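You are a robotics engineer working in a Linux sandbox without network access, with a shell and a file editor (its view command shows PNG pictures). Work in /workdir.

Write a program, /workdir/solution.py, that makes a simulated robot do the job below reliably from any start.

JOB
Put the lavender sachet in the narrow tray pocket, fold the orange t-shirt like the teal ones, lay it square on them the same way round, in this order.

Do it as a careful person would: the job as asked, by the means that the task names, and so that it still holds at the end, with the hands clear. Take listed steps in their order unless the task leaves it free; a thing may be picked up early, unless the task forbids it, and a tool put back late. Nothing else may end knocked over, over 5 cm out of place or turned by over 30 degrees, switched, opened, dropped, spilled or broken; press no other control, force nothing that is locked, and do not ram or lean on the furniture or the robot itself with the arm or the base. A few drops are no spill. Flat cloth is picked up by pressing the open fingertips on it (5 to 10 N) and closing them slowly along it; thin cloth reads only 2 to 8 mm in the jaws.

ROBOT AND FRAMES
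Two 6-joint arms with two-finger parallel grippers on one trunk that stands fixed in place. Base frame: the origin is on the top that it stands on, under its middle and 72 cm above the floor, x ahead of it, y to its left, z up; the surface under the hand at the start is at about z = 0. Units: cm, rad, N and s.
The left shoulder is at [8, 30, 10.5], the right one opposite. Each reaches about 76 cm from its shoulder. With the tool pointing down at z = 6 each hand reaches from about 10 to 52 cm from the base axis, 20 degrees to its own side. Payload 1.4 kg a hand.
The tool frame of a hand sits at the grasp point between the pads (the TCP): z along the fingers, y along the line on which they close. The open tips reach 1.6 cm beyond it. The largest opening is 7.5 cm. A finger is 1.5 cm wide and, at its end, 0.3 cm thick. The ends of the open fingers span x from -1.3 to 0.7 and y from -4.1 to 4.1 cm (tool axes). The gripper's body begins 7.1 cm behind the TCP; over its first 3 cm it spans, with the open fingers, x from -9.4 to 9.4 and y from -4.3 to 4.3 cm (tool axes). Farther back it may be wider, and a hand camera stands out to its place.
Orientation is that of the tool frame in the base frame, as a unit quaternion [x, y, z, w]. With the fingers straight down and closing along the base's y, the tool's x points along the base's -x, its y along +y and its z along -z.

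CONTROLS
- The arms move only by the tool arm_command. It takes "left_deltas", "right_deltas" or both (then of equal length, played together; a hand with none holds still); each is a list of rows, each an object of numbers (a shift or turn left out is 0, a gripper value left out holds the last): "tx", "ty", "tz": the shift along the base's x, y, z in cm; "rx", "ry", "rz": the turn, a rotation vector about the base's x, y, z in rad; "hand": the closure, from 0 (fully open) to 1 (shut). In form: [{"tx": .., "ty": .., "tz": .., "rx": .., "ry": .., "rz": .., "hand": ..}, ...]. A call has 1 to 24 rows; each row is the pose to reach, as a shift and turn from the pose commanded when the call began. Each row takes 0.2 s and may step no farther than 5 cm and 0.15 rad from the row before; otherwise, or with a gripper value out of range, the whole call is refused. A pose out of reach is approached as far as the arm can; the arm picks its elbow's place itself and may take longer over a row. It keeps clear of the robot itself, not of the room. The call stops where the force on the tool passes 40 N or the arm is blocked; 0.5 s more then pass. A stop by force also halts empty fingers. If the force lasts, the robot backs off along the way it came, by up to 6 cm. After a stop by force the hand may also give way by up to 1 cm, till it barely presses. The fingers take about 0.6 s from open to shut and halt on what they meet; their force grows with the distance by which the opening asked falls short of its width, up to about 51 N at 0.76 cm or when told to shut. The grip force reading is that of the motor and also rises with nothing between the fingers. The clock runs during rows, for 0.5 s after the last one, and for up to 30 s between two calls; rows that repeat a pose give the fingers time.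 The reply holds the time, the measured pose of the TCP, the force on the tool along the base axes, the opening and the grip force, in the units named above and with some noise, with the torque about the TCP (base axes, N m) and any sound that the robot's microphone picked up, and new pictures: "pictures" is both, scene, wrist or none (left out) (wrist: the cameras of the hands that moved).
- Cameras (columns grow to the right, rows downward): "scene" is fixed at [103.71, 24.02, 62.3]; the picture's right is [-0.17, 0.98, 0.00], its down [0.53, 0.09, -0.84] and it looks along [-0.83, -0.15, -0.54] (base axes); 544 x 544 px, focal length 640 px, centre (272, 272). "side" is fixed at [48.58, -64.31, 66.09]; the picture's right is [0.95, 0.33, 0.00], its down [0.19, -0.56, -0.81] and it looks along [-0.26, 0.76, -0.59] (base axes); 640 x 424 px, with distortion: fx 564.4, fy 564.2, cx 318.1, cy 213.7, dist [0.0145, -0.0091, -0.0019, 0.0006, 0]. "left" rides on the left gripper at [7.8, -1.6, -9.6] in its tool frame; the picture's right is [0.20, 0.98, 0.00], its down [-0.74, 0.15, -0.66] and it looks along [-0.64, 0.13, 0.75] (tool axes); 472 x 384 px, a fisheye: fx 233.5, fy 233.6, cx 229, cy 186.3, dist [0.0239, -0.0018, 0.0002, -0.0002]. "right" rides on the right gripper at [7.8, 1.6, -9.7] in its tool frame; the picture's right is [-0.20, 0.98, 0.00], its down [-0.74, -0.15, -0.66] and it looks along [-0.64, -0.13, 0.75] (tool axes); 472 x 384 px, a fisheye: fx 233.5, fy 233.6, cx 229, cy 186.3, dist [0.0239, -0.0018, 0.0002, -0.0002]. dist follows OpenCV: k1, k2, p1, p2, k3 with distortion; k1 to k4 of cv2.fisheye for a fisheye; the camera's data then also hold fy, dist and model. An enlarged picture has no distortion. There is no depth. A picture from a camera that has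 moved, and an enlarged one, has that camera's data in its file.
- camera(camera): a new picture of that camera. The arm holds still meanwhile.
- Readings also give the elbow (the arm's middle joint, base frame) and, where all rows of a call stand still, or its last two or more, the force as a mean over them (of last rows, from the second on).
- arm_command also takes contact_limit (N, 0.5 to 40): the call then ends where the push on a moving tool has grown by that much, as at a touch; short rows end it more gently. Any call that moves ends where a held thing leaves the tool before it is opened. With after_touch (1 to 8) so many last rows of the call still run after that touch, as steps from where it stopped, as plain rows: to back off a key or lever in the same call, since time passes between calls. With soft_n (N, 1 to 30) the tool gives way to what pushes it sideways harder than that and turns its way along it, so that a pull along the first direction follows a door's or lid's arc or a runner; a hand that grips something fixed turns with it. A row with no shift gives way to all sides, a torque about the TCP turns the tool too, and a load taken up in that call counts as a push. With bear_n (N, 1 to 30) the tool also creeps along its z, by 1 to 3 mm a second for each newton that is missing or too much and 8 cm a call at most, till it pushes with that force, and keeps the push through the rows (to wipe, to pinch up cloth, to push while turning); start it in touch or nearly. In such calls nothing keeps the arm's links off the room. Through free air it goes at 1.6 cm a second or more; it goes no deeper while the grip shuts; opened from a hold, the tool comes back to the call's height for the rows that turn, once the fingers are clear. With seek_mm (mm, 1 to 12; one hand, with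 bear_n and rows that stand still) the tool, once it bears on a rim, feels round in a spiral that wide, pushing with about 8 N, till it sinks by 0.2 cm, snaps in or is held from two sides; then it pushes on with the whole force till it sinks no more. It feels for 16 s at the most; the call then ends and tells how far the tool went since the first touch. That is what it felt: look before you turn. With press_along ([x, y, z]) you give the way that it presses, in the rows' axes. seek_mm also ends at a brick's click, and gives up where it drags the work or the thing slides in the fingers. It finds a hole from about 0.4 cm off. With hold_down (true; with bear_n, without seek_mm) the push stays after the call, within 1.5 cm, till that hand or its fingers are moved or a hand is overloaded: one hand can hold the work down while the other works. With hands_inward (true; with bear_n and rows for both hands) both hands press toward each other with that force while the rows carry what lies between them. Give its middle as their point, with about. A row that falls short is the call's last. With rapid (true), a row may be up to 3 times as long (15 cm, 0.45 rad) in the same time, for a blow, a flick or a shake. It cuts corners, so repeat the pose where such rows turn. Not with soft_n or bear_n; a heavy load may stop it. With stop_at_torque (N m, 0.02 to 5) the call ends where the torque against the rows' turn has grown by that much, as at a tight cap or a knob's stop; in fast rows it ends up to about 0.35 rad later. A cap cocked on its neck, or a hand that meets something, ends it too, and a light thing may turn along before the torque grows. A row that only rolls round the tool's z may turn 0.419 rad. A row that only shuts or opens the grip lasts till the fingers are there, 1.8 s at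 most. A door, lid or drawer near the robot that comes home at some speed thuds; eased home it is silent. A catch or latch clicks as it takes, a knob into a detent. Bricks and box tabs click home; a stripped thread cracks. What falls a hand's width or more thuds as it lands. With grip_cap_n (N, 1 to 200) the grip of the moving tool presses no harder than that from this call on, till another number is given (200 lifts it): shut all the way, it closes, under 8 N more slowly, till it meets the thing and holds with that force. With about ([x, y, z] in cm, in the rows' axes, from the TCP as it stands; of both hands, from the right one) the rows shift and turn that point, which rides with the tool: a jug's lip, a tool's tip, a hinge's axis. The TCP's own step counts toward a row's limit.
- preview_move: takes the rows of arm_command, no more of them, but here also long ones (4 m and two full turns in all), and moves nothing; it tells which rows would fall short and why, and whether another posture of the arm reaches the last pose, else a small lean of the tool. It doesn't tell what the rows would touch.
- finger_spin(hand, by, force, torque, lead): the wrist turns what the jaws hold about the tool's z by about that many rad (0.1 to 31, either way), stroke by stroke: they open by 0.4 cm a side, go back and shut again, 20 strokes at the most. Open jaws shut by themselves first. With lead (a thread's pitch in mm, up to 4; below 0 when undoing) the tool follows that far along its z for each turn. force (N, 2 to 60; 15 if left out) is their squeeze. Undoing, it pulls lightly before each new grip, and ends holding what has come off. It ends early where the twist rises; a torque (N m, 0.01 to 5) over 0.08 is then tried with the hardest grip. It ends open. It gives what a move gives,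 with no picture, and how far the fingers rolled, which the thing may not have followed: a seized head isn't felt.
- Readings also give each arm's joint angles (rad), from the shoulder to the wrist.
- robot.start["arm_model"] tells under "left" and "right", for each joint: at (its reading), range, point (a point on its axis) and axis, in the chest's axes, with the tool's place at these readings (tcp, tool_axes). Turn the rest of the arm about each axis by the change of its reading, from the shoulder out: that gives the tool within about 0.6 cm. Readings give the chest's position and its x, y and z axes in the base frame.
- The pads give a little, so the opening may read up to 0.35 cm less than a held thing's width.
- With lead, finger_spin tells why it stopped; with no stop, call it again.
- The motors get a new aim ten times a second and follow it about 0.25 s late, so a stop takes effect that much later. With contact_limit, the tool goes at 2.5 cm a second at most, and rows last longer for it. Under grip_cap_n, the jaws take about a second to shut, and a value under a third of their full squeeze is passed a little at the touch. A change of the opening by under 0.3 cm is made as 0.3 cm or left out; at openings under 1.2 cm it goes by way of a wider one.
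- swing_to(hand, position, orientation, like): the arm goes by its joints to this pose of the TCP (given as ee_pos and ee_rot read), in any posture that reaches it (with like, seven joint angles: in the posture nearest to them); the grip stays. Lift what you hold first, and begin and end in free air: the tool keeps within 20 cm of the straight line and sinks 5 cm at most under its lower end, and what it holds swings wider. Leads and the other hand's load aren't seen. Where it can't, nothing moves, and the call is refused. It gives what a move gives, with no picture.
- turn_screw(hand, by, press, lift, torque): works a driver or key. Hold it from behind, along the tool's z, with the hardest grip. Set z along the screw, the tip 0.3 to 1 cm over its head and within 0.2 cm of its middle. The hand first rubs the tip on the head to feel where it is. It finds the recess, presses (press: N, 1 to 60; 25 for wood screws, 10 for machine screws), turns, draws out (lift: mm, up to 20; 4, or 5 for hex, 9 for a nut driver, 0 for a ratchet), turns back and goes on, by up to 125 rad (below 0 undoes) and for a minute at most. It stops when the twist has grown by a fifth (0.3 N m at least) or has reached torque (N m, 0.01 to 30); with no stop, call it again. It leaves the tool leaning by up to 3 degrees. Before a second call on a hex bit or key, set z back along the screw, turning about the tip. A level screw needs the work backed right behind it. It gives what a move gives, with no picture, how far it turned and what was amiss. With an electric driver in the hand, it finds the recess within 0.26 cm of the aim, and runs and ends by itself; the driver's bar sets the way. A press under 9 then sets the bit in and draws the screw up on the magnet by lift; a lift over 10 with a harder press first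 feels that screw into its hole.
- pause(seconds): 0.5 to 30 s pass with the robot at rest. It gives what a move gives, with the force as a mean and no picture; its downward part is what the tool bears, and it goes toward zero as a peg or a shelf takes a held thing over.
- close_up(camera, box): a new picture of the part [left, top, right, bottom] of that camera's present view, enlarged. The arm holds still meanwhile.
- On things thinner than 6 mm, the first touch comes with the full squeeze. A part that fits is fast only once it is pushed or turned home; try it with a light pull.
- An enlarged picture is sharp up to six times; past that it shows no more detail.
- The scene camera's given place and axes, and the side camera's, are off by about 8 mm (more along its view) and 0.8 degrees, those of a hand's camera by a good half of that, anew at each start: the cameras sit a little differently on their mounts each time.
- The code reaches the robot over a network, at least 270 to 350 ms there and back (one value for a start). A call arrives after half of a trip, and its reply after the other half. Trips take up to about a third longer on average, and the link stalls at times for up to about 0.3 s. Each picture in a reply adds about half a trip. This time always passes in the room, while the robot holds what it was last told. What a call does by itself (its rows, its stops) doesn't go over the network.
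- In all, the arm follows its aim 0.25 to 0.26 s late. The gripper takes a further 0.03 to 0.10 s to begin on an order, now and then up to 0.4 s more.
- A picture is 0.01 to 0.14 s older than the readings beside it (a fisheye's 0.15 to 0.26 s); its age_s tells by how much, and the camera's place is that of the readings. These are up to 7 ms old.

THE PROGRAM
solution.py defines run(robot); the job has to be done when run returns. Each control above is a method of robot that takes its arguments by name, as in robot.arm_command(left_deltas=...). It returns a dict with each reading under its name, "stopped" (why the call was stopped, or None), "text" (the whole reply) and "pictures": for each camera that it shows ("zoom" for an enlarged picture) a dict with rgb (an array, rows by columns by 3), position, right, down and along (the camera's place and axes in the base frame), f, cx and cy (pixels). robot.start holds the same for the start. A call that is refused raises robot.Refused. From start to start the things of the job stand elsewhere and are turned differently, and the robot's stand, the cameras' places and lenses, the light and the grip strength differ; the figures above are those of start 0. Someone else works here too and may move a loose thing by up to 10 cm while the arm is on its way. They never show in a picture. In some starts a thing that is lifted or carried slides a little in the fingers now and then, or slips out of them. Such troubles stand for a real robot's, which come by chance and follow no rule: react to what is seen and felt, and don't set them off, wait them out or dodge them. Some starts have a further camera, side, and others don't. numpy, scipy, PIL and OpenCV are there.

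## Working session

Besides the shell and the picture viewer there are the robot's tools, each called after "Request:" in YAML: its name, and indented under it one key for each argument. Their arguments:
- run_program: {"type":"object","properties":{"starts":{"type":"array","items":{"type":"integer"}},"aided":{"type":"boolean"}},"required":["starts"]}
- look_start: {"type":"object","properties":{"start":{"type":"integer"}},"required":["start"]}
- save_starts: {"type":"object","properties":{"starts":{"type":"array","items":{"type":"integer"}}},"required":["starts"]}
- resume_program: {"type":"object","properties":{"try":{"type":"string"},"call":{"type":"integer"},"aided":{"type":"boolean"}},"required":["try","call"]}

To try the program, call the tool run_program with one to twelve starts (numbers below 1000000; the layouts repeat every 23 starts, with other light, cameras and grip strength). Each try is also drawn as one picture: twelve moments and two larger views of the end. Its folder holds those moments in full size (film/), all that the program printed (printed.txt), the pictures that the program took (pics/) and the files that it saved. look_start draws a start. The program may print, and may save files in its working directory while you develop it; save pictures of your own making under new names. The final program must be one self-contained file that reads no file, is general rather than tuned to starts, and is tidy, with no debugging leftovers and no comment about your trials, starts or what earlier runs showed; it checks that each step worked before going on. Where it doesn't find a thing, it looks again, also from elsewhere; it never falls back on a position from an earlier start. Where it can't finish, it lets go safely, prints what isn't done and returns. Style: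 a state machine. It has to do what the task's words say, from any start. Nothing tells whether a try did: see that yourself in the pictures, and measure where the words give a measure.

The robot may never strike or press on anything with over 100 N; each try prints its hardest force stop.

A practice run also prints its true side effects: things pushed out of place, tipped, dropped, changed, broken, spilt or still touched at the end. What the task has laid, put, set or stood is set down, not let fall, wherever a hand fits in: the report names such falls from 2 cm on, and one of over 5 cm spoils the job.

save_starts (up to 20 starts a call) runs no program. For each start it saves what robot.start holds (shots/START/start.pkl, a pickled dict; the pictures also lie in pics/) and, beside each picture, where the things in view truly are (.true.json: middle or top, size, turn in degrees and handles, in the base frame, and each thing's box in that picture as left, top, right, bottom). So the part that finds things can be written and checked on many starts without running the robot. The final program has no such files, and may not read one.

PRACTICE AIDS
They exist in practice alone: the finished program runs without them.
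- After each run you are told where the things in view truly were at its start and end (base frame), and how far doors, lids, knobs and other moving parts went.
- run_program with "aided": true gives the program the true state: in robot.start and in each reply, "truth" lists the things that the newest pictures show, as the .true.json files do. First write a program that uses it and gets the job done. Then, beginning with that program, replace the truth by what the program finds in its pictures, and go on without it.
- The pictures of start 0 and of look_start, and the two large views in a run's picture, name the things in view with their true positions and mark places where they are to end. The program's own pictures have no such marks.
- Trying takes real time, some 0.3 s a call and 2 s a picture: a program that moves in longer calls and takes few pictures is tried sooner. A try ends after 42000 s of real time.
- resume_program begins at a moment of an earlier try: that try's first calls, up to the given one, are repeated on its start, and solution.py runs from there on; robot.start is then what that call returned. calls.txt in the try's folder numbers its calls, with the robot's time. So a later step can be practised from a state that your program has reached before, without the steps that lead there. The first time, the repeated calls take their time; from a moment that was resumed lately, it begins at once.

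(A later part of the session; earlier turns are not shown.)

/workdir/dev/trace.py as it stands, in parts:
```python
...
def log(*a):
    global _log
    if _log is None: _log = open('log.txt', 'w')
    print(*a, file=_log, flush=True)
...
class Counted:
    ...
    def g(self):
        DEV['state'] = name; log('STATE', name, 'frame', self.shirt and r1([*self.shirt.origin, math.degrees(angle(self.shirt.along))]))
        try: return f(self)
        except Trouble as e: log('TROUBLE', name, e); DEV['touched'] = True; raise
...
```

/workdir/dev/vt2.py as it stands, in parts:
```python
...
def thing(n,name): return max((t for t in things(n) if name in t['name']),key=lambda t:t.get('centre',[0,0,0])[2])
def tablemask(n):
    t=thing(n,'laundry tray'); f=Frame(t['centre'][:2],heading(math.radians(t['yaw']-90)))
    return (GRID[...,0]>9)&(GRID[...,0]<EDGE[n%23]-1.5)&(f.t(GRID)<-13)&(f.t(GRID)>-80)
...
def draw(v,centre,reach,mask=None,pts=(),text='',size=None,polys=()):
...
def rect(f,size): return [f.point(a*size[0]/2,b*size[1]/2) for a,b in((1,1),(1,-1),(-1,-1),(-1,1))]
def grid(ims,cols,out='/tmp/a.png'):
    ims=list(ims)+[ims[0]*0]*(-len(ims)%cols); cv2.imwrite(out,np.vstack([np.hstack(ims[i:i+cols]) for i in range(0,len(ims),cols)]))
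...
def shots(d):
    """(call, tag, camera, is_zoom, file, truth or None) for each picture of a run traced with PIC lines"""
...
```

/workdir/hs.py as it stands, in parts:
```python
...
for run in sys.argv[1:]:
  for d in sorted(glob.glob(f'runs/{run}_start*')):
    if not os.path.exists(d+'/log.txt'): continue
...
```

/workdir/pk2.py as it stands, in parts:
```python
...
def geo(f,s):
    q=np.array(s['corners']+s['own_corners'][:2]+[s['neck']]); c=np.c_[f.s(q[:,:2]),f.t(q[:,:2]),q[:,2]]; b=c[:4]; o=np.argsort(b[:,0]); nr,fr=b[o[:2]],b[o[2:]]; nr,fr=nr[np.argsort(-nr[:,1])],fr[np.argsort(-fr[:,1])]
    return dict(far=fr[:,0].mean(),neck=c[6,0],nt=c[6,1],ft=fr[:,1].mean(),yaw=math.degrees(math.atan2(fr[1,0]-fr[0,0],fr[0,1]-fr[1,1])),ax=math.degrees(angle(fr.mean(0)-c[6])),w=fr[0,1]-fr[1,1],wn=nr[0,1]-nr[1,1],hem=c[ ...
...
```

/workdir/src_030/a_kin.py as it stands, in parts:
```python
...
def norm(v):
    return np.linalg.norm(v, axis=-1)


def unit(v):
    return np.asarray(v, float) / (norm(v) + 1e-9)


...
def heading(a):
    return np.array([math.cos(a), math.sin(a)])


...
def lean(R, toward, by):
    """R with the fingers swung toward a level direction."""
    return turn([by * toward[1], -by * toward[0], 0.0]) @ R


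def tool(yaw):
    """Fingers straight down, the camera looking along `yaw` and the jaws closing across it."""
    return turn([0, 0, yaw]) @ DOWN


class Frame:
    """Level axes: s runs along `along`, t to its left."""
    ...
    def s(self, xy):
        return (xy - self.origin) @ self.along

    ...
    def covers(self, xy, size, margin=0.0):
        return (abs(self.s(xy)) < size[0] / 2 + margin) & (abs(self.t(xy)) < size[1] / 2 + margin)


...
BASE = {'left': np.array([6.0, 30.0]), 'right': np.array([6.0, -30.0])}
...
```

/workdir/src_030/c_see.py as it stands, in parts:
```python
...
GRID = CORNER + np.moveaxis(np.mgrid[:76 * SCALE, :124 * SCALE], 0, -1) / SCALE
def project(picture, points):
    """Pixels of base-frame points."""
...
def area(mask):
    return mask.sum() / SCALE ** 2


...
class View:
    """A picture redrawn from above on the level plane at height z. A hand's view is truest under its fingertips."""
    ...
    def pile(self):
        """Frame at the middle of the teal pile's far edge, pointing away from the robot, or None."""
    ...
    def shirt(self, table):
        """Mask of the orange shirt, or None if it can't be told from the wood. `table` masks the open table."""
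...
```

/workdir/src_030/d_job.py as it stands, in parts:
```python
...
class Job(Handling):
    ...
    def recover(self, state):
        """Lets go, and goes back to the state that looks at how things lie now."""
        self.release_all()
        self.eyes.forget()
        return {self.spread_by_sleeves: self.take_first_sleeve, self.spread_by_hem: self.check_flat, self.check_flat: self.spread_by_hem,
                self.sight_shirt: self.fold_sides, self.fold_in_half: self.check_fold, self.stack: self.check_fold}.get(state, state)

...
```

```bash
cd /workdir && cat dev/vt2.py; cat sheet2.py; cat dev/mock2.py | head -80; df -h /workdir | tail -1
```

```text
"""helpers for offline vision tests (src version)"""
import sys,glob,json,re,time,pickle,os
for f in ('a_kin','b_arms','c_see'): exec(open(f'/workdir/src/{f}.py').read())
EDGE={0:62,1:62,2:62,3:62,4:62,5:67,6:62,7:62,8:62,9:60,10:67,11:62,12:62,13:59,14:62,15:54.5,16:67,17:62,18:59,19:62,20:62,21:62,22:62}
ORDER=[6,7,9,11,13,14,16,17,18,19,21,22]
def things(n): return json.load(open(f'/workdir/shots/{n%23}/pics/000_scene.true.json'))['things']
def thing(n,name): return max((t for t in things(n) if name in t['name']),key=lambda t:t.get('centre',[0,0,0])[2])
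def tablemask(n):
    t=thing(n,'laundry tray'); f=Frame(t['centre'][:2],heading(math.radians(t['yaw']-90)))
    return (GRID[...,0]>9)&(GRID[...,0]<EDGE[n%23]-1.5)&(f.t(GRID)<-13)&(f.t(GRID)>-80)
def pic(f):
    c=json.load(open(f[:-4]+'.json')); c['rgb']=cv2.imread(f)[:,:,::-1].copy()
    for k in('position','right','down','along'): c[k]=np.array(c[k])
    return c
def tip(c,h):
    s=SIDE[h]; C=np.array([[.2*s,.98,0],[-.74,.15*s,-.66],[-.64,.13*s,.75]]); R=np.array([c['right'],c['down'],c['along']]).T@C
    U,_,V=np.linalg.svd(R); R=U@V
    return c['position']+R@[-7.8,1.6*s,11.25],R
_m={}
def handview(n,f,z):
    h='left' if 'left' in os.path.basename(f) else 'right'; c=pic(f); p,R=tip(c,h); d=os.path.dirname(f)
    if (d,h) not in _m:
        c0=pic(f'{d}/000_{h}.png'); e=mount_error(c0,*tip(c0,h),7.5); _m[d,h]=np.zeros(3) if e is None else e
    c['position']=c['position']+R@_m[d,h]; return View(c,z,p)
def draw(v,centre,reach,mask=None,pts=(),text='',size=None,polys=()):
    im=(np.clip(v.rgb,0,1)*255).astype(np.uint8)[:,:,::-1].copy(); im[~v.seen]//=3
    px=lambda p:tuple(int(round(x)) for x in ((np.asarray(p)[:2]-CORNER)*SCALE)[::-1])
    if mask is not None: cv2.drawContours(im,cv2.findContours(mask.astype(np.uint8),cv2.RETR_LIST,cv2.CHAIN_APPROX_NONE)[0],-1,(255,0,0),1)
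    for P,col in polys: cv2.polylines(im,[np.array([px(p) for p in P])],True,col,1)
    for p,col in pts:
        if p is not None: cv2.circle(im,px(p),2,col,-1)
    r=int(reach*SCALE); c=px(centre); im=cv2.copyMakeBorder(im,300,300,300,300,0)[c[1]+300-r:c[1]+300+r,c[0]+300-r:c[0]+300+r][::-1,::-1].copy()
    if size: im=cv2.resize(im,(size,size),interpolation=cv2.INTER_AREA if size<2*r else cv2.INTER_LINEAR)
    cv2.putText(im,text,(2,11),0,.4,(0,0,0),3); cv2.putText(im,text,(2,11),0,.4,(255,255,255),1); return im
def rect(f,size): return [f.point(a*size[0]/2,b*size[1]/2) for a,b in((1,1),(1,-1),(-1,-1),(-1,1))]
def grid(ims,cols,out='/tmp/a.png'):
    ims=list(ims)+[ims[0]*0]*(-len(ims)%cols); cv2.imwrite(out,np.vstack([np.hstack(ims[i:i+cols]) for i in range(0,len(ims),cols)]))
def truths(d): return {l.split()[1]:json.loads(l[l.index('{'):]) for l in open(d+'/log.txt') if l.startswith('TRUTH')}
no=lambda f:int(os.path.basename(f)[:3])
def stages(d):
    """(state tag, truth, scene file, zoom file) for each zoom of a traced run"""
    T=[(l.split()[1],json.loads(l[l.index('{'):])) for l in open(d+'/log.txt') if l.startswith('TRUTH')]
    zs=sorted(glob.glob(d+'/pics/*_zoom.png'))
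    if len(zs)<len(T): return [(tag,t,None,None) for tag,t in T]
    return [(tag,t,f"{d}/pics/{no(z)-1:03d}_scene.png",z) for (tag,t),z in zip(T,zs)]
def pictures(d):
    """(state, camera, file) for each picture the program asked for, from the log"""
    L=open(d+'/log.txt').read().splitlines(); st=None; out=[]
    files={c:[f for f in sorted(glob.glob(d+f'/pics/*_{c}.png')) if no(f)>0] for c in('left','right','scene')}
    for l in L:
        if l.startswith('STATE'): st=l.split()[1]
        m=re.search(r' (scene|left|right|right/left|left/right)$',l) if l.startswith('[') else None
        if m:
            for c in m[1].split('/'):
                if files[c]: out.append((st,c,files[c].pop(0)))
    return out
def shots(d):
    """(call, tag, camera, is_zoom, file, truth or None) for each picture of a run traced with PIC lines"""
    L=open(d+'/log.txt').read().splitlines(); files={}; out=[]
    for i,l in enumerate(L):
        if l.startswith('  PIC'):
            _,call,tag,cam,*names=l.split()
            for nm in names:
                fs=files.setdefault(nm,[f for f in sorted(glob.glob(d+f'/pics/*_{nm}.png')) if no(f)>0])
                t=json.loads(L[i+1][L[i+1].index('{'):]) if i+1<len(L) and L[i+1].startswith('TRUTH') else None
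                if fs: out.append((int(call),tag,cam if nm=='zoom' else nm,nm=='zoom',fs.pop(0),t))
    return out
def stages(d): return [(tag,t,None,f) for _,tag,cam,z,f,t in shots(d) if t]
DROOP=3.3e-4
def stages(d):
    S=[(tag,t,None,f) for _,tag,cam,z,f,t in shots(d) if t]
    return S or [(l.split()[1],json.loads(l[l.index('{'):]),None,None) for l in open(d+'/log.txt') if l.startswith('TRUTH')]
"""sheet2.py out cell run tags starts... : one row per start; tags = comma list of tag[:index] of the traced zooms"""
exec(open('/workdir/dev/vt2.py').read())
out,cell,run,tags=sys.argv[1],int(sys.argv[2]),sys.argv[3],sys.argv[4].split(',')
rows=[]
for n in sys.argv[5:]:
    d=f'runs/{run}_start{n}'; st=stages(d); ims=[]
    for t in tags:
        name,_,i=t.partition(':'); c=np.zeros((int(cell*.85),cell,3),np.uint8); fs=[x[3] for x in st if x[0]==name]
        try:
            f=fs[int(i or 0)]; im=cv2.imread(f); s=min(cell/im.shape[1],c.shape[0]/im.shape[0]); im=cv2.resize(im,None,fx=s,fy=s,interpolation=cv2.INTER_AREA)[:c.shape[0],:cell]; c[:im.shape[0],:im.shape[1]]=im
            for col,w in (((0,0,0),3),((255,255,255),1)): cv2.putText(c,n+':'+os.path.basename(f)[:3],(2,12),0,.45,col,w)
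        except IndexError: pass
        ims.append(c)
    rows.append(np.hstack(ims))
k=int(os.environ.get('K',1)); rows+=[rows[0]*0]*(-len(rows)%k)
cv2.imwrite(out,np.vstack([np.hstack(rows[i:i+k]) for i in range(0,len(rows),k)]))
"""Kinematic stand-in with synthetic pictures; the shirt's shape is scripted from the job's state."""
import sys,pickle,json,os,time,io,contextlib,numpy as np,cv2
from scipy.spatial.transform import Rotation as Rot
sys.path[:0]=['/workdir']
import solution as S
EDGE={0:62,1:62,2:62,3:62,4:62,5:67,6:62,7:62,8:62,9:60,10:67,11:62,12:62,13:59,14:62,15:54.5,16:67,17:62,18:59,19:62,20:62,21:62,22:62}
def rect(c,yaw,l,w): f=S.Frame(c[:2],S.heading(yaw)); return np.array([f.point(a*l/2,b*w/2) for a,b in((1,1),(1,-1),(-1,-1),(-1,1))])
class Mock:
    class Refused(Exception): pass
    def __init__(s,n):
        s.n=n; s.start=pickle.load(open(f'/workdir/shots/{n}/start.pkl','rb')); s.T=json.load(open(f'/workdir/shots/{n}/pics/000_scene.true.json'))['things']; s.start['truth']=s.T
        s.t=0; s.cmd={h:(np.array(s.start[h+'_ee_pos']),Rot.from_quat(s.start[h+'_ee_rot'])) for h in S.HANDS}; s.notes={}; s.q={}; s.w={h:7.5 for h in S.HANDS}
        s.mount={h:(s.cmd[h][1].inv().apply(np.array(s.start['pictures'][h]['position'])-s.cmd[h][0]),{k:s.cmd[h][1].inv().apply(s.start['pictures'][h][k]) for k in('right','down','along')}) for h in S.HANDS}
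        get=lambda k:max((t for t in s.T if k in t['name']),key=lambda t:t.get('centre',[0,0,0])[2]); s.pile=get('teal'); s.sachet=dict(get('sachet')); s.heap=get('orange'); s.stage='heap'; s.folded=set(); s.rays={}
    def cloth(s):
        job=S.DEV['job']; y=job.lane
        if s.stage=='heap':
            c=np.array(s.heap['centre'][:2]); k=np.array(s.heap['own_corners'][2][:2]); d=S.unit(k-c); e=S.left_of(d)
            return np.array([k,c+4*d+7*e,c-9*d+6*e,c-9*d-6*e,c+4*d-7*e]),0
        if s.stage=='one': y=s.cmd['left'][0][1]-17; return np.array([[25,y-6.5],[34,y-6.5],[38,y+10],[25,y+10]]),0
        far=min(55,job.table_edge-3.5)
        if s.stage=='spread': return np.array([[far-26,y-15],[far-5,y-15],[far,y-23],[far,y+22],[far-5,y+15],[far-26,y+15]]),0
        if s.stage=='piled': return rect(s.pile['centre'],np.radians(s.pile['yaw']-90),22,18.5),6.5
        if s.stage=='half': return rect([s.hem+6.5,y],0,23,19.4),1
        side=lambda h:np.array(([[0,9.2],[38.7,9.2],[40.7,7.5],[42.5,5.3],[41.5,1]] if (h,1) in s.folded else ([[0,9.2],[10,9.5]] if (h,0) in s.folded else [[0,15]])+[[24,15],[24,19],[35,19],[40.7,7.5],[42.5,5.3],[41.5,1]]))*[1,S.SIDE[h]]
        return np.vstack([side('left'),side('right')[::-1]])+[s.hem,y],0
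    def render(s,name,box=None):
        p=dict(s.start['pictures'][name])
        if box:
            H,W=p['rgb'].shape[:2]; k=min(W/(box[2]-box[0]),H/(box[3]-box[1])); p.update(f=p['f']*k,cx=W/2+(p['cx']-(box[0]+box[2])/2)*k,cy=H/2+(p['cy']-(box[1]+box[3])/2)*k)
        if name in S.HANDS:
            c,R=s.cmd[name]; p['position']=c+R.apply(s.mount[name][0]); p.update({k:R.apply(v) for k,v in s.mount[name][1].items()})
        H,W=p['rgb'].shape[:2]; v,u=np.mgrid[:H,:W]; x,y=(u-p['cx'])/p['f'],(v-p['cy'])/p['f']; z=np.ones_like(x)
        if name in S.HANDS:
            td=np.hypot(x,y)+1e-9; t=td
            for _ in range(3): t=td/(1+p['dist'][0]*t*t+p['dist'][1]*t**4)
            x,y,z=x/td*np.sin(t),y/td*np.sin(t),np.cos(t)
        d=x[...,None]*np.array(p['right'])+y[...,None]*np.array(p['down'])+z[...,None]*np.array(p['along']); im=np.full((H,W,3),40,np.uint8); o=np.array(p['position'])-([0,0,S.droop(name,c)] if name in S.HANDS else 0)
        layers=[(np.array([[-10,-90],[EDGE[s.n%23],-90],[EDGE[s.n%23],90],[-10,90]]),0,(205,172,130)),(rect(s.pile['centre'],np.radians(s.pile['yaw']-90),22.1,17.5),3.8,(50,140,135)),
                (rect(s.sachet['centre'],np.radians(s.sachet['yaw']),6.2,4),1.4,(150,125,190))]
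        if 'job' in S.DEV: layers.append((*s.cloth(),(220,135,75)))
        for poly,h,col in layers:
            k=(h-o[2])/np.minimum(d[...,2],-1e-3); g=((o[:2]+k[...,None]*d[...,:2]+[20,100])*8).astype(np.float32)
            m=np.zeros((1600,900),np.uint8); cv2.fillPoly(m,[np.round((poly+[20,100])*8).astype(np.int32)],1)
            im[cv2.remap(m,np.clip(g,-5,3000),None,cv2.INTER_NEAREST)>0]=col
        p['rgb']=np.clip(im+np.random.normal(0,2,im.shape),0,255).astype(np.uint8); return p
    def arm_command(s,pictures=None,**k):
        r={'stopped':None,'text':'','truth':s.T}; old=dict(s.cmd); n=max(len(k.get(h+'_deltas',[])) for h in old); assert n<=24; st=S.DEV['state']
        for i in range(n):
            tips={}
            for h in old:
                if h+'_deltas' in k:
                    w=k[h+'_deltas'][i]; p=old[h][0]+[w['tx'],w['ty'],w['tz']]; R=Rot.from_rotvec([w['rx'],w['ry'],w['rz']])*old[h][1]
                    assert np.linalg.norm(p-s.cmd[h][0])<=5 and (R*s.cmd[h][1].inv()).magnitude()<=.15,(st,h,i); s.cmd[h]=(p,R)
                    was=s.w[h]; s.w[h]=max(7.5*(1-w['hand']),4.1 if st=='stow_sachet' else .3); tip=p+1.6*R.as_matrix()[:,2]
                    if st=='stow_sachet' and was<4.2<s.w[h]: s.sachet.update(centre=tip,yaw=np.degrees(S.angle(R.as_matrix()[:,0])))
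                    if st=='take_first_sleeve' and was<.31 and tip[2]>20: s.stage='one'
                    if was<.31<s.w[h]:
                        if st=='spread_by_sleeves': s.stage='spread'
                        if st=='spread_by_hem': s.stage='flat'; s.hem=tip[0]-2.2
                        if st=='fold_sides': s.folded.add((h,int(tip[0]-s.hem>22)))
                        if st=='fold_in_half': s.stage='half'; s.hem=tip[0]+3.5
                        if st=='unfold': s.stage='flat'
                        if st=='stack': s.stage='piled'
                    if s.w[h]<.31<was: s.grabbed=dict(getattr(s,'grabbed',{}),**{h:tip[1]})
                M=s.cmd[h][1].as_matrix(); tips[h]=(s.cmd[h][0]+1.6*M[:,2],M); q=S.joints(h,*tips[h])
                if not ((q>S.Q_LOW-.02)&(q<S.Q_HIGH+.02)).all() and s.t>1: s.notes[st+' reach '+h[0]]=tips[h][0].round(0).tolist()
                if h in s.q and abs(q-s.q[h]).max()>.5: s.notes[st+' jump '+h[0]]=round(float(abs(q-s.q[h]).max()),2)
                s.q[h]=q
            g=S.gap(*(S.spheres(h,*tips[h]) for h in S.HANDS))
            if g<1.0: s.notes[st+' gap']=min(round(float(g),1),s.notes.get(st+' gap',9))
        for h in old: r.update({h+'_ee_pos':s.cmd[h][0].round(2).tolist(),h+'_ee_rot':s.cmd[h][1].as_quat(),h+'_force':[0,0,0],h+'_grip_width':round(max(s.w[h],.7*(st=='stack')),2)})
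        r['pictures']={c:s.render(c) for c in (['scene'] if pictures in('scene','both') else [])+[h for h in old if pictures in('wrist','both') and h+'_deltas' in k]}
        s.t+=n*.2+.9; r['time_s']=s.t; return r
    def close_up(s,camera,box): s.t+=.55; return {'pictures':{'zoom':s.render(camera,box)}}
    def camera(s,camera): s.t+=.55; return {'pictures':{camera:s.render(camera)}}
def one(n):
    os.makedirs(f'/tmp/mock/start{n}',exist_ok=True); os.chdir(f'/tmp/mock/start{n}'); S._log=None; S.DEV.pop('job',0)
    m=Mock(n); t=time.time(); out=io.StringIO()
    with contextlib.redirect_stdout(out): S.run(m)
/dev/vda        252G  2.7G   79G   4% /
```

```bash
cd /workdir && cat > st3.py <<'E'
"""st3.py run starts: flat zoom, strip wrist view, packet wrist view"""
exec(open('/workdir/dev/vt2.py').read())
run=sys.argv[1]; ims=[]; C=int(os.environ.get('C',250))
for n in map(int,sys.argv[2:]):
    d=f'runs/{run}_start{n}'; S=shots(d); c=np.zeros((C,3*C,3),np.uint8)
    for k,(tag,zoom,i) in enumerate((('check_flat',True,-1),('fold_in_half',True,0),('check_fold',True,0))):
        z=[x for x in S if x[1]==tag and x[3]==zoom and x[2] in('scene','side')]
        if not z: continue
        im=cv2.imread(z[i][4]); s=C/max(im.shape[:2]); im=cv2.resize(im,None,fx=s,fy=s,interpolation=cv2.INTER_AREA)[:C,:C]; c[:im.shape[0],k*C:k*C+im.shape[1]]=im
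    cv2.putText(c,str(n),(2,12),0,.45,(0,0,0),3); cv2.putText(c,str(n),(2,12),0,.45,(255,255,255),1)
    ims.append(c)
grid(ims,int(os.environ.get('K',2)))
E
C=300 python st3.py 030 300 308 317 321 315 301 312 314
```

```text
(no output)
```

View /tmp/a.png

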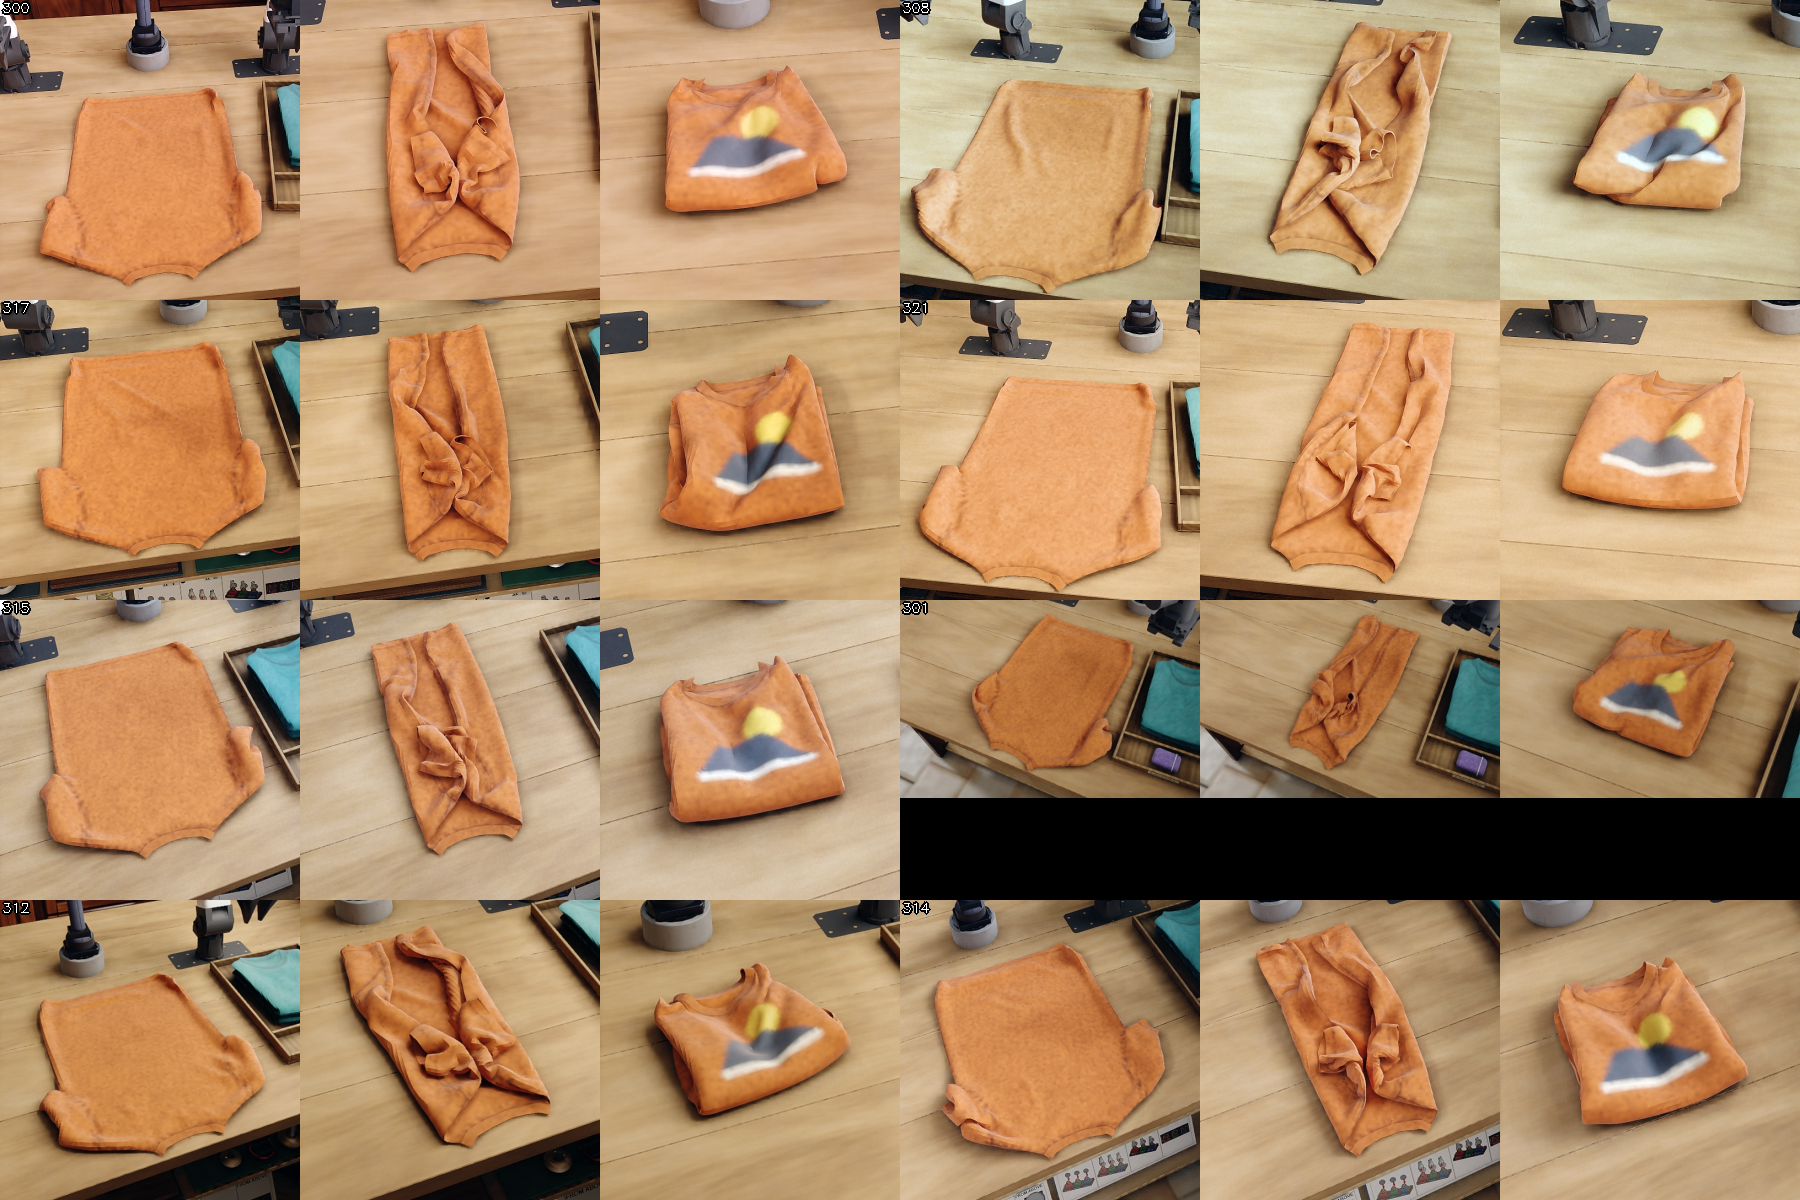

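```bash
cd /workdir && for r in 021 023 024 025 026 027 028 029 030; do grep -H -E "FAULT|TROUBLE|CRASH|STOP" runs/${r}_start*/log.txt 2>/dev/null | sed -e 's/runs\///' -e 's/\/log.txt//' | cut -c1-150; done | awk '{k=$1; c[k]++; if (c[k]<=2) print}' | head -70; grep -H "DRAW" runs/030_start*/log.txt | cut -c1-70
```

```text
023_start147:TROUBLE fold_in_half the fingers keep closing on nothing
023_start147:TROUBLE fold_in_half the fingers keep closing on nothing
023_start147:STOP
023_start2:TROUBLE fold_in_half the cloth has left the fingers
023_start2:TROUBLE check_fold the shirt is not folded in half
023_start21:TROUBLE fold_in_half the cloth has left the fingers
023_start21:STOP
024_start111:TROUBLE fold_in_half the fingers close on nothing
024_start127:  FAULT stopped in row 10 (right hand): the held thing left the tool; the commanded pose is now the measured one | time_s: 128.6 left_ee_
024_start127:TROUBLE fold_in_half the fingers close on nothing
024_start127:STOP
024_start2:TROUBLE fold_in_half the fingers close on nothing
024_start2:TROUBLE fold_in_half the fingers close on nothing
024_start21:TROUBLE fold_in_half the fingers close on nothing
024_start21:TROUBLE fold_in_half the fingers close on nothing
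024_start9:TROUBLE stow_sachet the sachet is no longer where it was seen
025_start114:  FAULT stopped in row 10 (left hand): the held thing left the tool; the commanded pose is now the measured one | time_s: 24.9 left_ee_po
025_start114:TROUBLE stow_sachet stopped in row 10 (left hand): the held thing left the tool; the commanded pose is now the measured one
025_start114:TROUBLE stow_sachet the sachet is no longer where it was seen
025_start15:  FAULT the controller broke the call off; the robot may have moved | time_s: 139.1 left_ee_pos: [20.32, 16.02, 2.02] left_ee_rot: [0.007,
025_start15:TROUBLE fold_sides the controller broke the call off; the robot may have moved
026_start114:STOP
026_start200:STOP
026_start201:STOP
026_start202:STOP
026_start203:STOP
026_start204:STOP
026_start205:STOP
026_start206:STOP
026_start207:STOP
026_start208:TROUBLE stow_sachet the fingers missed the sachet
026_start208:STOP
026_start209:STOP
026_start210:STOP
027_start19:TROUBLE stack the fingers missed some layers of the folded shirt
027_start19:TROUBLE stack the fingers missed some layers of the folded shirt
028_start1:  FAULT stopped in row 10 (left hand): the force on the tool passed its limit at 45 N (the readings are from after the stop); the commanded
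028_start1:TROUBLE unfold stopped in row 10 (left hand): the force on the tool passed its limit at 45 N (the readings are from after the stop); the co
028_start1:TROUBLE stack the fingers missed some layers of the folded shirt
028_start18:TROUBLE unfold the left hand cannot reach [ 5.6 -3.5 -1.3]
028_start9:  FAULT stopped in row 4 (right hand): the arm was blocked (arm near the robot's body); the commanded pose is now the measured one | time_s
028_start9:TROUBLE fold_in_half stopped in row 4 (right hand): the arm was blocked (arm near the robot's body); the commanded pose is now the measured
029_start18:  FAULT stopped in row 6 (right hand): the arm was blocked (arm near the robot's body); the commanded pose is now the measured one | time_
029_start18:TROUBLE fold_in_half stopped in row 6 (right hand): the arm was blocked (arm near the robot's body); the commanded pose is now the measure
029_start21:  FAULT the controller broke the call off; the robot may have moved | time_s: 254.6 left_ee_pos: [37.08, 23.79, 15.9] left_ee_rot: [0.02, 
029_start21:TROUBLE stack the controller broke the call off; the robot may have moved
029_start21:CRASH Traceback (most recent call last):
029_start7:  FAULT the controller broke the call off; the robot may have moved | time_s: 241.2 left_ee_pos: [34.9, 24.61, 15.82] left_ee_rot: [0.03, 0
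029_start7:TROUBLE stack the controller broke the call off; the robot may have moved
029_start7:CRASH Traceback (most recent call last):
029_start9:TROUBLE check_fold the right hand cannot reach [ 16.  -23.2  12.8]
029_start9:TROUBLE check_fold the right hand cannot reach [ 16.  -23.2  12.8]
030_start299:TROUBLE spread_by_hem the fingers close on nothing
030_start299:  FAULT stopped in row 2 (left hand): the force on the tool passed its limit at 40 N (the readings are from after the stop); the commande
030_start299:TROUBLE check_flat the shirt's sides don't show
runs/030_start300/log.txt:  DRAW by 6.3 hem [22.0, 1.0] l [60.0, 9.5, 
runs/030_start301/log.txt:  DRAW by 3.9 hem [22.0, -12.2] l [62.5, -7.
runs/030_start306/log.txt:  DRAW by 6.4 hem [22.0, -11.9] l [61.8, -4.
runs/030_start308/log.txt:  DRAW by 4.5 hem [22.0, -14.4] l [60.8, -8.
runs/030_start312/log.txt:  DRAW by 8.6 hem [22.0, 2.1] l [59.7, 11.3,
runs/030_start314/log.txt:  DRAW by 8.8 hem [22.0, 1.7] l [60.8, 7.6, 
runs/030_start315/log.txt:  DRAW by 5.7 hem [22.0, -10.0] l [60.7, -5.
runs/030_start317/log.txt:  DRAW by 7.8 hem [22.0, -10.1] l [60.8, -3.
runs/030_start318/log.txt:  DRAW by 5.8 hem [22.0, 3.0] l [59.7, 10.9,
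runs/030_start320/log.txt:  DRAW by 2.9 hem [22.0, -14.5] l [61.1, -7.
runs/030_start321/log.txt:  DRAW by 3.3 hem [22.0, -11.8] l [61.5, -6.
```

```bash
cd /workdir && python - <<'E'
exec(open('/workdir/dev/vt2.py').read())
ims=[]
for n in (321,312,315):
    S=shots(f'runs/030_start{n}'); f=[x for x in S if x[2]=='left' and not x[3]][-1][4]; ims.append(cv2.imread(f))
    print([l for l in open(f'runs/030_start{n}/log.txt') if 'extents' in l][-1])
grid(ims,3)
E
python chk.py 030:321 030:312 030:315 030:300 030:301 030:306 030:308 030:314 030:317 030:318 030:320 ; cp /tmp/a.png /tmp/b.png; python - <<'E'
exec(open('/workdir/dev/vt2.py').read())
ims=[]
for n in (321,312,315):
    S=shots(f'runs/030_start{n}'); f=[x for x in S if x[2]=='left' and not x[3]][-1][4]; ims.append(cv2.imread(f))
a=np.hstack(ims); b=cv2.imread('/tmp/b.png'); W=max(a.shape[1],b.shape[1]); pad=lambda x:cv2.copyMakeBorder(x,0,0,0,W-x.shape[1],0)
cv2.imwrite('/tmp/a.png',np.vstack([pad(a),pad(b)]))
E
```

```text
  extents [2.1, 5.1, -11.5, 9.5]

  extents [2.1, 5.1, -8.8, 9.0]

  extents [-9.9, 10.8, -10.8, 8.7]

030:321  seen near -10.8 far -1.7 right -10.3 left  3.6 L  9.1 W 14.0 fill 0.55| true near -11.4 far 11.1 right  -8.9 left 10.8 glare0.00
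030:312  seen near  -9.7 far  8.9 right -10.2 left  2.8 L 18.6 W 13.0 fill 0.70| true near -10.4 far  9.3 right  -8.9 left 10.2 glare0.00
030:315  seen near -10.0 far 10.8 right -11.2 left  8.4 L 20.8 W 19.6 fill 0.80| true near -10.2 far 11.0 right  -9.2 left  8.4 glare0.00
030:300  seen near -10.3 far  9.3 right -10.9 left  9.7 L 19.6 W 20.5 fill 0.62| true near -10.6 far  9.1 right  -9.9 left 10.6 glare0.28
030:301  seen near  -8.5 far 11.9 right -11.7 left  8.6 L 20.5 W 20.4 fill 0.82| true near -10.1 far 10.8 right  -9.1 left 10.2 glare0.31
030:306  seen near -10.4 far 10.8 right -10.0 left  9.7 L 21.2 W 19.7 fill 0.82| true near -11.8 far  9.7 right -10.9 left  9.7 glare0.17
030:308  seen near  -9.8 far 11.2 right  -8.6 left  9.8 L 21.0 W 18.4 fill 0.60| true near -10.1 far 10.2 right  -7.6 left  9.5 glare0.00
030:314  seen near  -8.0 far 11.2 right -10.5 left  8.1 L 19.2 W 18.6 fill 0.63| true near -10.0 far 10.4 right -10.3 left  9.0 glare0.00
030:317  seen near  -9.2 far 10.2 right  -8.7 left  8.3 L 19.3 W 17.0 fill 0.62| true near -11.1 far 10.3 right  -9.5 left  8.7 glare0.06
030:318  seen near  -9.6 far 10.2 right -11.2 left  8.1 L 19.8 W 19.3 fill 0.65| true near -10.1 far 10.9 right -10.3 left  9.9 glare0.58
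030:320  seen near  -7.9 far 11.7 right -11.6 left  7.4 L 19.6 W 19.0 fill 0.66| true near  -9.3 far 10.4 right  -8.8 left  9.4 glare0.24
```

View /tmp/a.png

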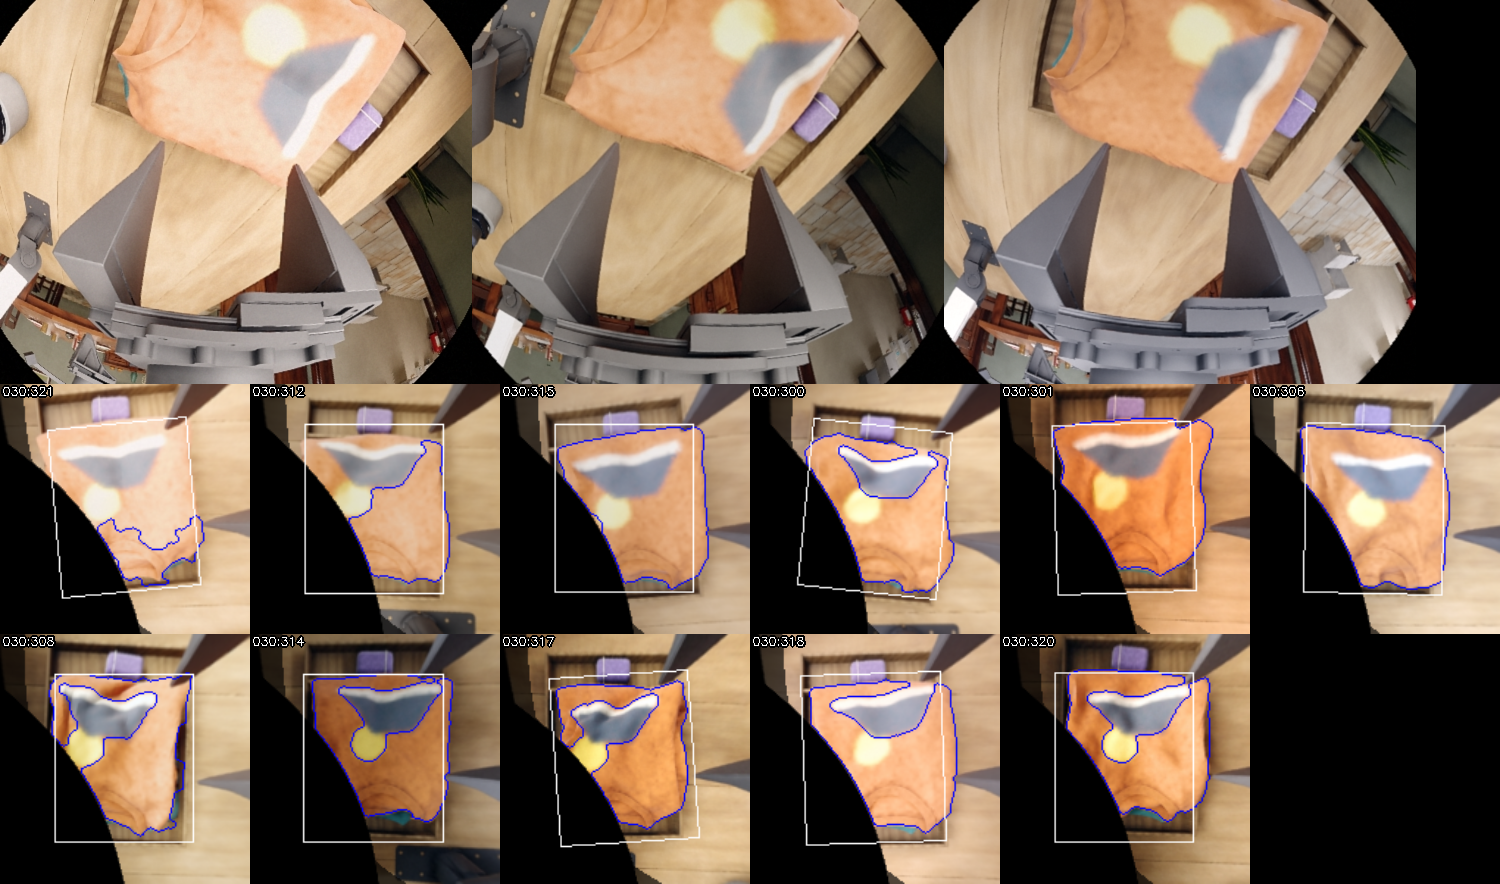

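```bash
cd /workdir && python - <<'E'
exec(open('/workdir/dev/vt2.py').read())
C=np.array([[.2,.98,0],[-.74,.15,-.66],[-.64,.13,.75]])
pts=np.array([[s,t,6.3] for s in (-13,0,13) for t in (-11,0,11)],float)
res=[]
for z in (18,20,22,24):
  for yaw in (-1.3,-1.5):
    for ln in (0,.1,.2,.3):
      for t0 in range(-6,5):
        for s0 in range(-4,5):
          R=lean(tool(yaw),-heading(yaw),ln); p=np.array([s0,t0,z],float); ax=C@R.T
          pic=dict(position=p+R@[7.8,-1.6,-11.25],right=ax[0],down=ax[1],along=ax[2],f=233.5,cx=229,cy=186.3,model='fisheye',dist=[.0239,-.0018])
          u=project(pic,pts); tips=project(pic,np.array([p+R@[0,3.9,0],p+R@[0,-3.9,0]]))
          d=tips[1]-tips[0]; nrm=unit(np.array([-d[1],d[0]])); nrm*=-np.sign(nrm[1])
          m=min(u[:,1].min(),(245-norm(u-[229,186.3])).min(),((u-tips[0])@nrm).min()+12)
          res.append((round(float(m)),z,yaw,ln,s0,t0))
for z in (18,20,22,24):
  for ln in (0,.2): print(sorted([r for r in res if r[1]==z and r[3]==ln],reverse=True)[:3])
print([ (n,np.round(thing(n,'teal')['centre'][:2]).tolist(),thing(n,'teal')['yaw']-90) for n in range(23)])
E
```

```text
[(-20, 18, -1.5, 0, 4, 2), (-21, 18, -1.5, 0, 3, 2), (-21, 18, -1.5, 0, 2, 2)]
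[(-23, 18, -1.5, 0.2, -4, -2), (-24, 18, -1.5, 0.2, -3, -2), (-25, 18, -1.5, 0.2, -1, -2)]
[(-13, 20, -1.5, 0, -1, 2), (-13, 20, -1.5, 0, -2, 2), (-13, 20, -1.5, 0, -3, 2)]
[(-17, 20, -1.5, 0.2, -4, -2), (-18, 20, -1.5, 0.2, -3, -2), (-19, 20, -1.5, 0.2, -2, -2)]
[(-8, 22, -1.5, 0, 4, 3), (-8, 22, -1.5, 0, 3, 3), (-8, 22, -1.5, 0, 2, 3)]
[(-12, 22, -1.5, 0.2, 4, -1), (-12, 22, -1.5, 0.2, -4, -2), (-13, 22, -1.5, 0.2, 3, -1)]
[(-2, 24, -1.5, 0, -1, 3), (-2, 24, -1.5, 0, -2, 3), (-2, 24, -1.5, 0, -3, 3)]
[(-6, 24, -1.5, 0.2, 4, -1), (-6, 24, -1.5, 0.2, 3, -1), (-7, 24, -1.5, 0.2, 2, -1)]
[(0, [31.0, 30.0], 1.0), (1, [28.0, 36.0], -6.0), (2, [31.0, 21.0], 2.0), (3, [30.0, 30.0], 4.0), (4, [30.0, 30.0], 2.0), (5, [33.0, 26.0], -2.0), (6, [30.0, 30.0], 0.0), (7, [31.0, 21.0], -1.0), (8, [30.0, 30.0], 2.0), (9, [31.0, 19.0], 0.0), (10, [34.0, 25.0], -2.0), (11, [30.0, 30.0], -1.0), (12, [29.0, 41.0], 0.0), (13, [26.0, 39.0], 0.0), (14, [29.0, 35.0], 1.0), (15, [26.0, 45.0], 0.0), (16, [36.0, 24.0], 0.0), (17, [29.0, 40.0], -2.0), (18, [26.0, 25.0], 4.0), (19, [31.0, 41.0], 3.0), (20, [29.0, 40.0], -2.0), (21, [31.0, 19.0], 0.0), (22, [29.0, 20.0], 5.0)]
```

```bash
cd /workdir && cat > chk2.py <<'E'
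"""chk2.py run starts: final extents from the fixed camera's zoom"""
exec(open('/workdir/dev/vt2.py').read())
import pk2
ims=[]; run=sys.argv[1]
for n in map(int,sys.argv[2:]):
    d=f'runs/{run}_start{n}'; L=open(d+'/log.txt').read().splitlines(); E=json.loads([l for l in L if l.startswith('END')][-1][4:]); S=shots(d)
    z=[x for x in S if x[1]=='end']
    if not z: continue
    t=max((t for t in E if 'teal' in t['name']),key=lambda t:t['centre'][2]); P=Frame(t['centre'][:2],heading(math.radians(t['yaw']-90)))
    c=pic(z[-1][4]); v=View(c,6.5); tv=View(c,3.8).pile()
    m=v.shirt(tablemask(n)|P.covers(GRID,(22.9,18.9),2.0)); g=pk2.geo(P,z[-1][5])
    if m is None: print(n,None); continue
    p=GRID[m]; e=(*np.percentile(P.s(p),[.5,99.5]),*np.percentile(P.t(p),[.5,99.5]))
    print(f"{n} {z[-1][2]} seen near{e[0]:6.1f} far{e[1]:5.1f} right{e[2]:6.1f} left{e[3]:5.1f} L{e[1]-e[0]:5.1f} W{e[3]-e[2]:5.1f} fill{area(m)/(e[1]-e[0])/(e[3]-e[2]):5.2f}| true near{g['neck']-1:6.1f} far{g['far']+.8:5.1f} right{min(g['fr'][1,1],g['nr'][1,1]):6.1f} left{max(g['fr'][0,1],g['nr'][0,1]):5.1f}")
    ims.append(draw(v,P.origin,19,m,size=250,text=str(n),polys=[(rect(P,(22.9,18.9)),(255,255,255))]))
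grid(ims,6)
E
python chk2.py 030 300 301 306 308 312 314 315 317 318 320 321
```

```text
300 scene seen near  -7.2 far 12.9 right  -9.1 left 10.1 L 20.1 W 19.3 fill 0.90| true near -10.6 far  9.1 right  -9.9 left 10.6
301 side seen near  -9.8 far 10.9 right  -9.7 left  9.0 L 20.7 W 18.7 fill 0.93| true near -10.1 far 10.8 right  -9.1 left 10.2
306 scene seen near  -8.8 far 12.0 right -10.9 left  8.8 L 20.7 W 19.6 fill 0.95| true near -11.8 far  9.7 right -10.9 left  9.7
308 scene seen near  -9.0 far 11.6 right  -5.8 left 11.4 L 20.6 W 17.2 fill 0.71| true near -10.1 far 10.2 right  -7.6 left  9.5
312 scene seen near  -9.3 far 11.7 right  -9.0 left 11.0 L 21.0 W 20.0 fill 0.90| true near -10.4 far  9.3 right  -8.9 left 10.2
314 scene seen near  -8.6 far 12.0 right -10.3 left  9.1 L 20.6 W 19.4 fill 0.91| true near -10.0 far 10.4 right -10.3 left  9.0
315 scene seen near  -9.6 far 10.6 right -11.4 left  6.6 L 20.2 W 18.0 fill 0.97| true near -10.2 far 11.0 right  -9.2 left  8.4
317 scene seen near  -9.1 far 11.5 right -11.2 left  7.9 L 20.7 W 19.1 fill 0.93| true near -11.1 far 10.3 right  -9.5 left  8.7
318 side seen near  -9.0 far 13.0 right -10.3 left  9.3 L 22.0 W 19.6 fill 0.94| true near -10.1 far 10.9 right -10.3 left  9.9
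320 scene seen near -10.5 far 10.7 right  -8.2 left 10.6 L 21.2 W 18.8 fill 0.95| true near  -9.3 far 10.4 right  -8.8 left  9.4
321 scene seen near  -7.3 far 13.5 right -10.0 left  9.0 L 20.9 W 19.0 fill 0.94| true near -11.4 far 11.1 right  -8.9 left 10.8
```

View /tmp/a.png

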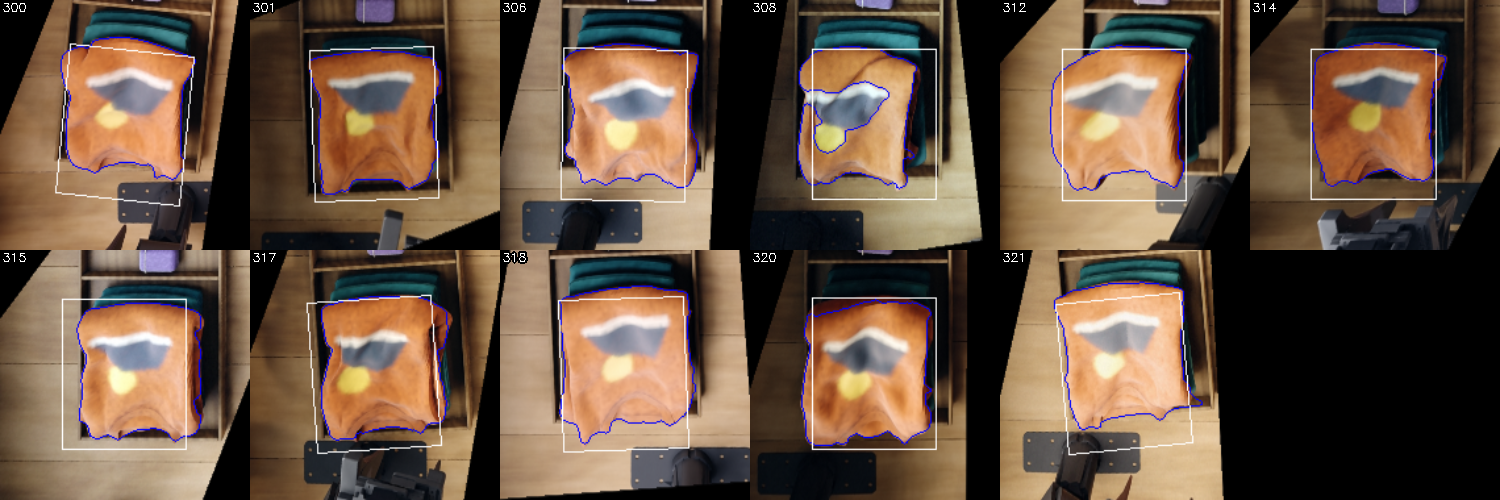

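```bash
cd /workdir && python - <<'E'
exec(open('/workdir/dev/vt2.py').read())
rows={}
for run in ('021','023','024','025','027','028','029','030'):
  for d in sorted(glob.glob(f'runs/{run}_start*')):
    if not os.path.exists(d+'/log.txt'): continue
    n=int(d.split('start')[1]); T=[json.loads(l[l.index('{'):]) for l in open(d+'/log.txt') if l.startswith('TRUTH spread_by_hem')]
    if not T: continue
    oc=np.array(T[0]['own_corners']); t=thing(n,'laundry tray'); f=Frame(t['centre'][:2],heading(math.radians(t['yaw']-90)))
    rows.setdefault(n%23,[]).append(f"{-f.t(oc[1,:2])-12:.0f}/{norm(oc[0,:2]-BASE['right']):.0f}")
for k in sorted(rows): print(k,round(thing(k,'teal')['centre'][1]),' '.join(rows[k]))
E
```

```text
0 30 2/28 1/27 1/26 0/28
1 36 4/30 3/29 5/27
2 21 8/20 7/20 9/21 8/21 8/20 9/20 8/20
3 30 4/25 2/25 4/24
5 26 4/23 3/23 2/23
6 30 3/26
7 21 6/19 4/20 3/21 5/19 5/19 6/18 5/19
9 19 3/21 4/21 3/20 4/19 3/19 3/19 2/20 3/19
10 25 3/24 4/24
11 30 4/25
12 41 7/30 7/30 6/30 7/30 6/30
13 39 5/31 4/31 6/31
15 45 11/32 12/31 11/32 12/32 11/33 13/32
16 24 6/22 5/21 7/19
18 25 2/23 3/25 4/23 3/22 4/21
19 41 9/30 8/30 8/30 7/30 9/31 7/32 7/31 9/31 8/32 8/30
21 19 7/19 9/22 6/20 6/19 7/20 9/19 7/19
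22 20 10/21 9/20 8/21 9/20 11/21
```

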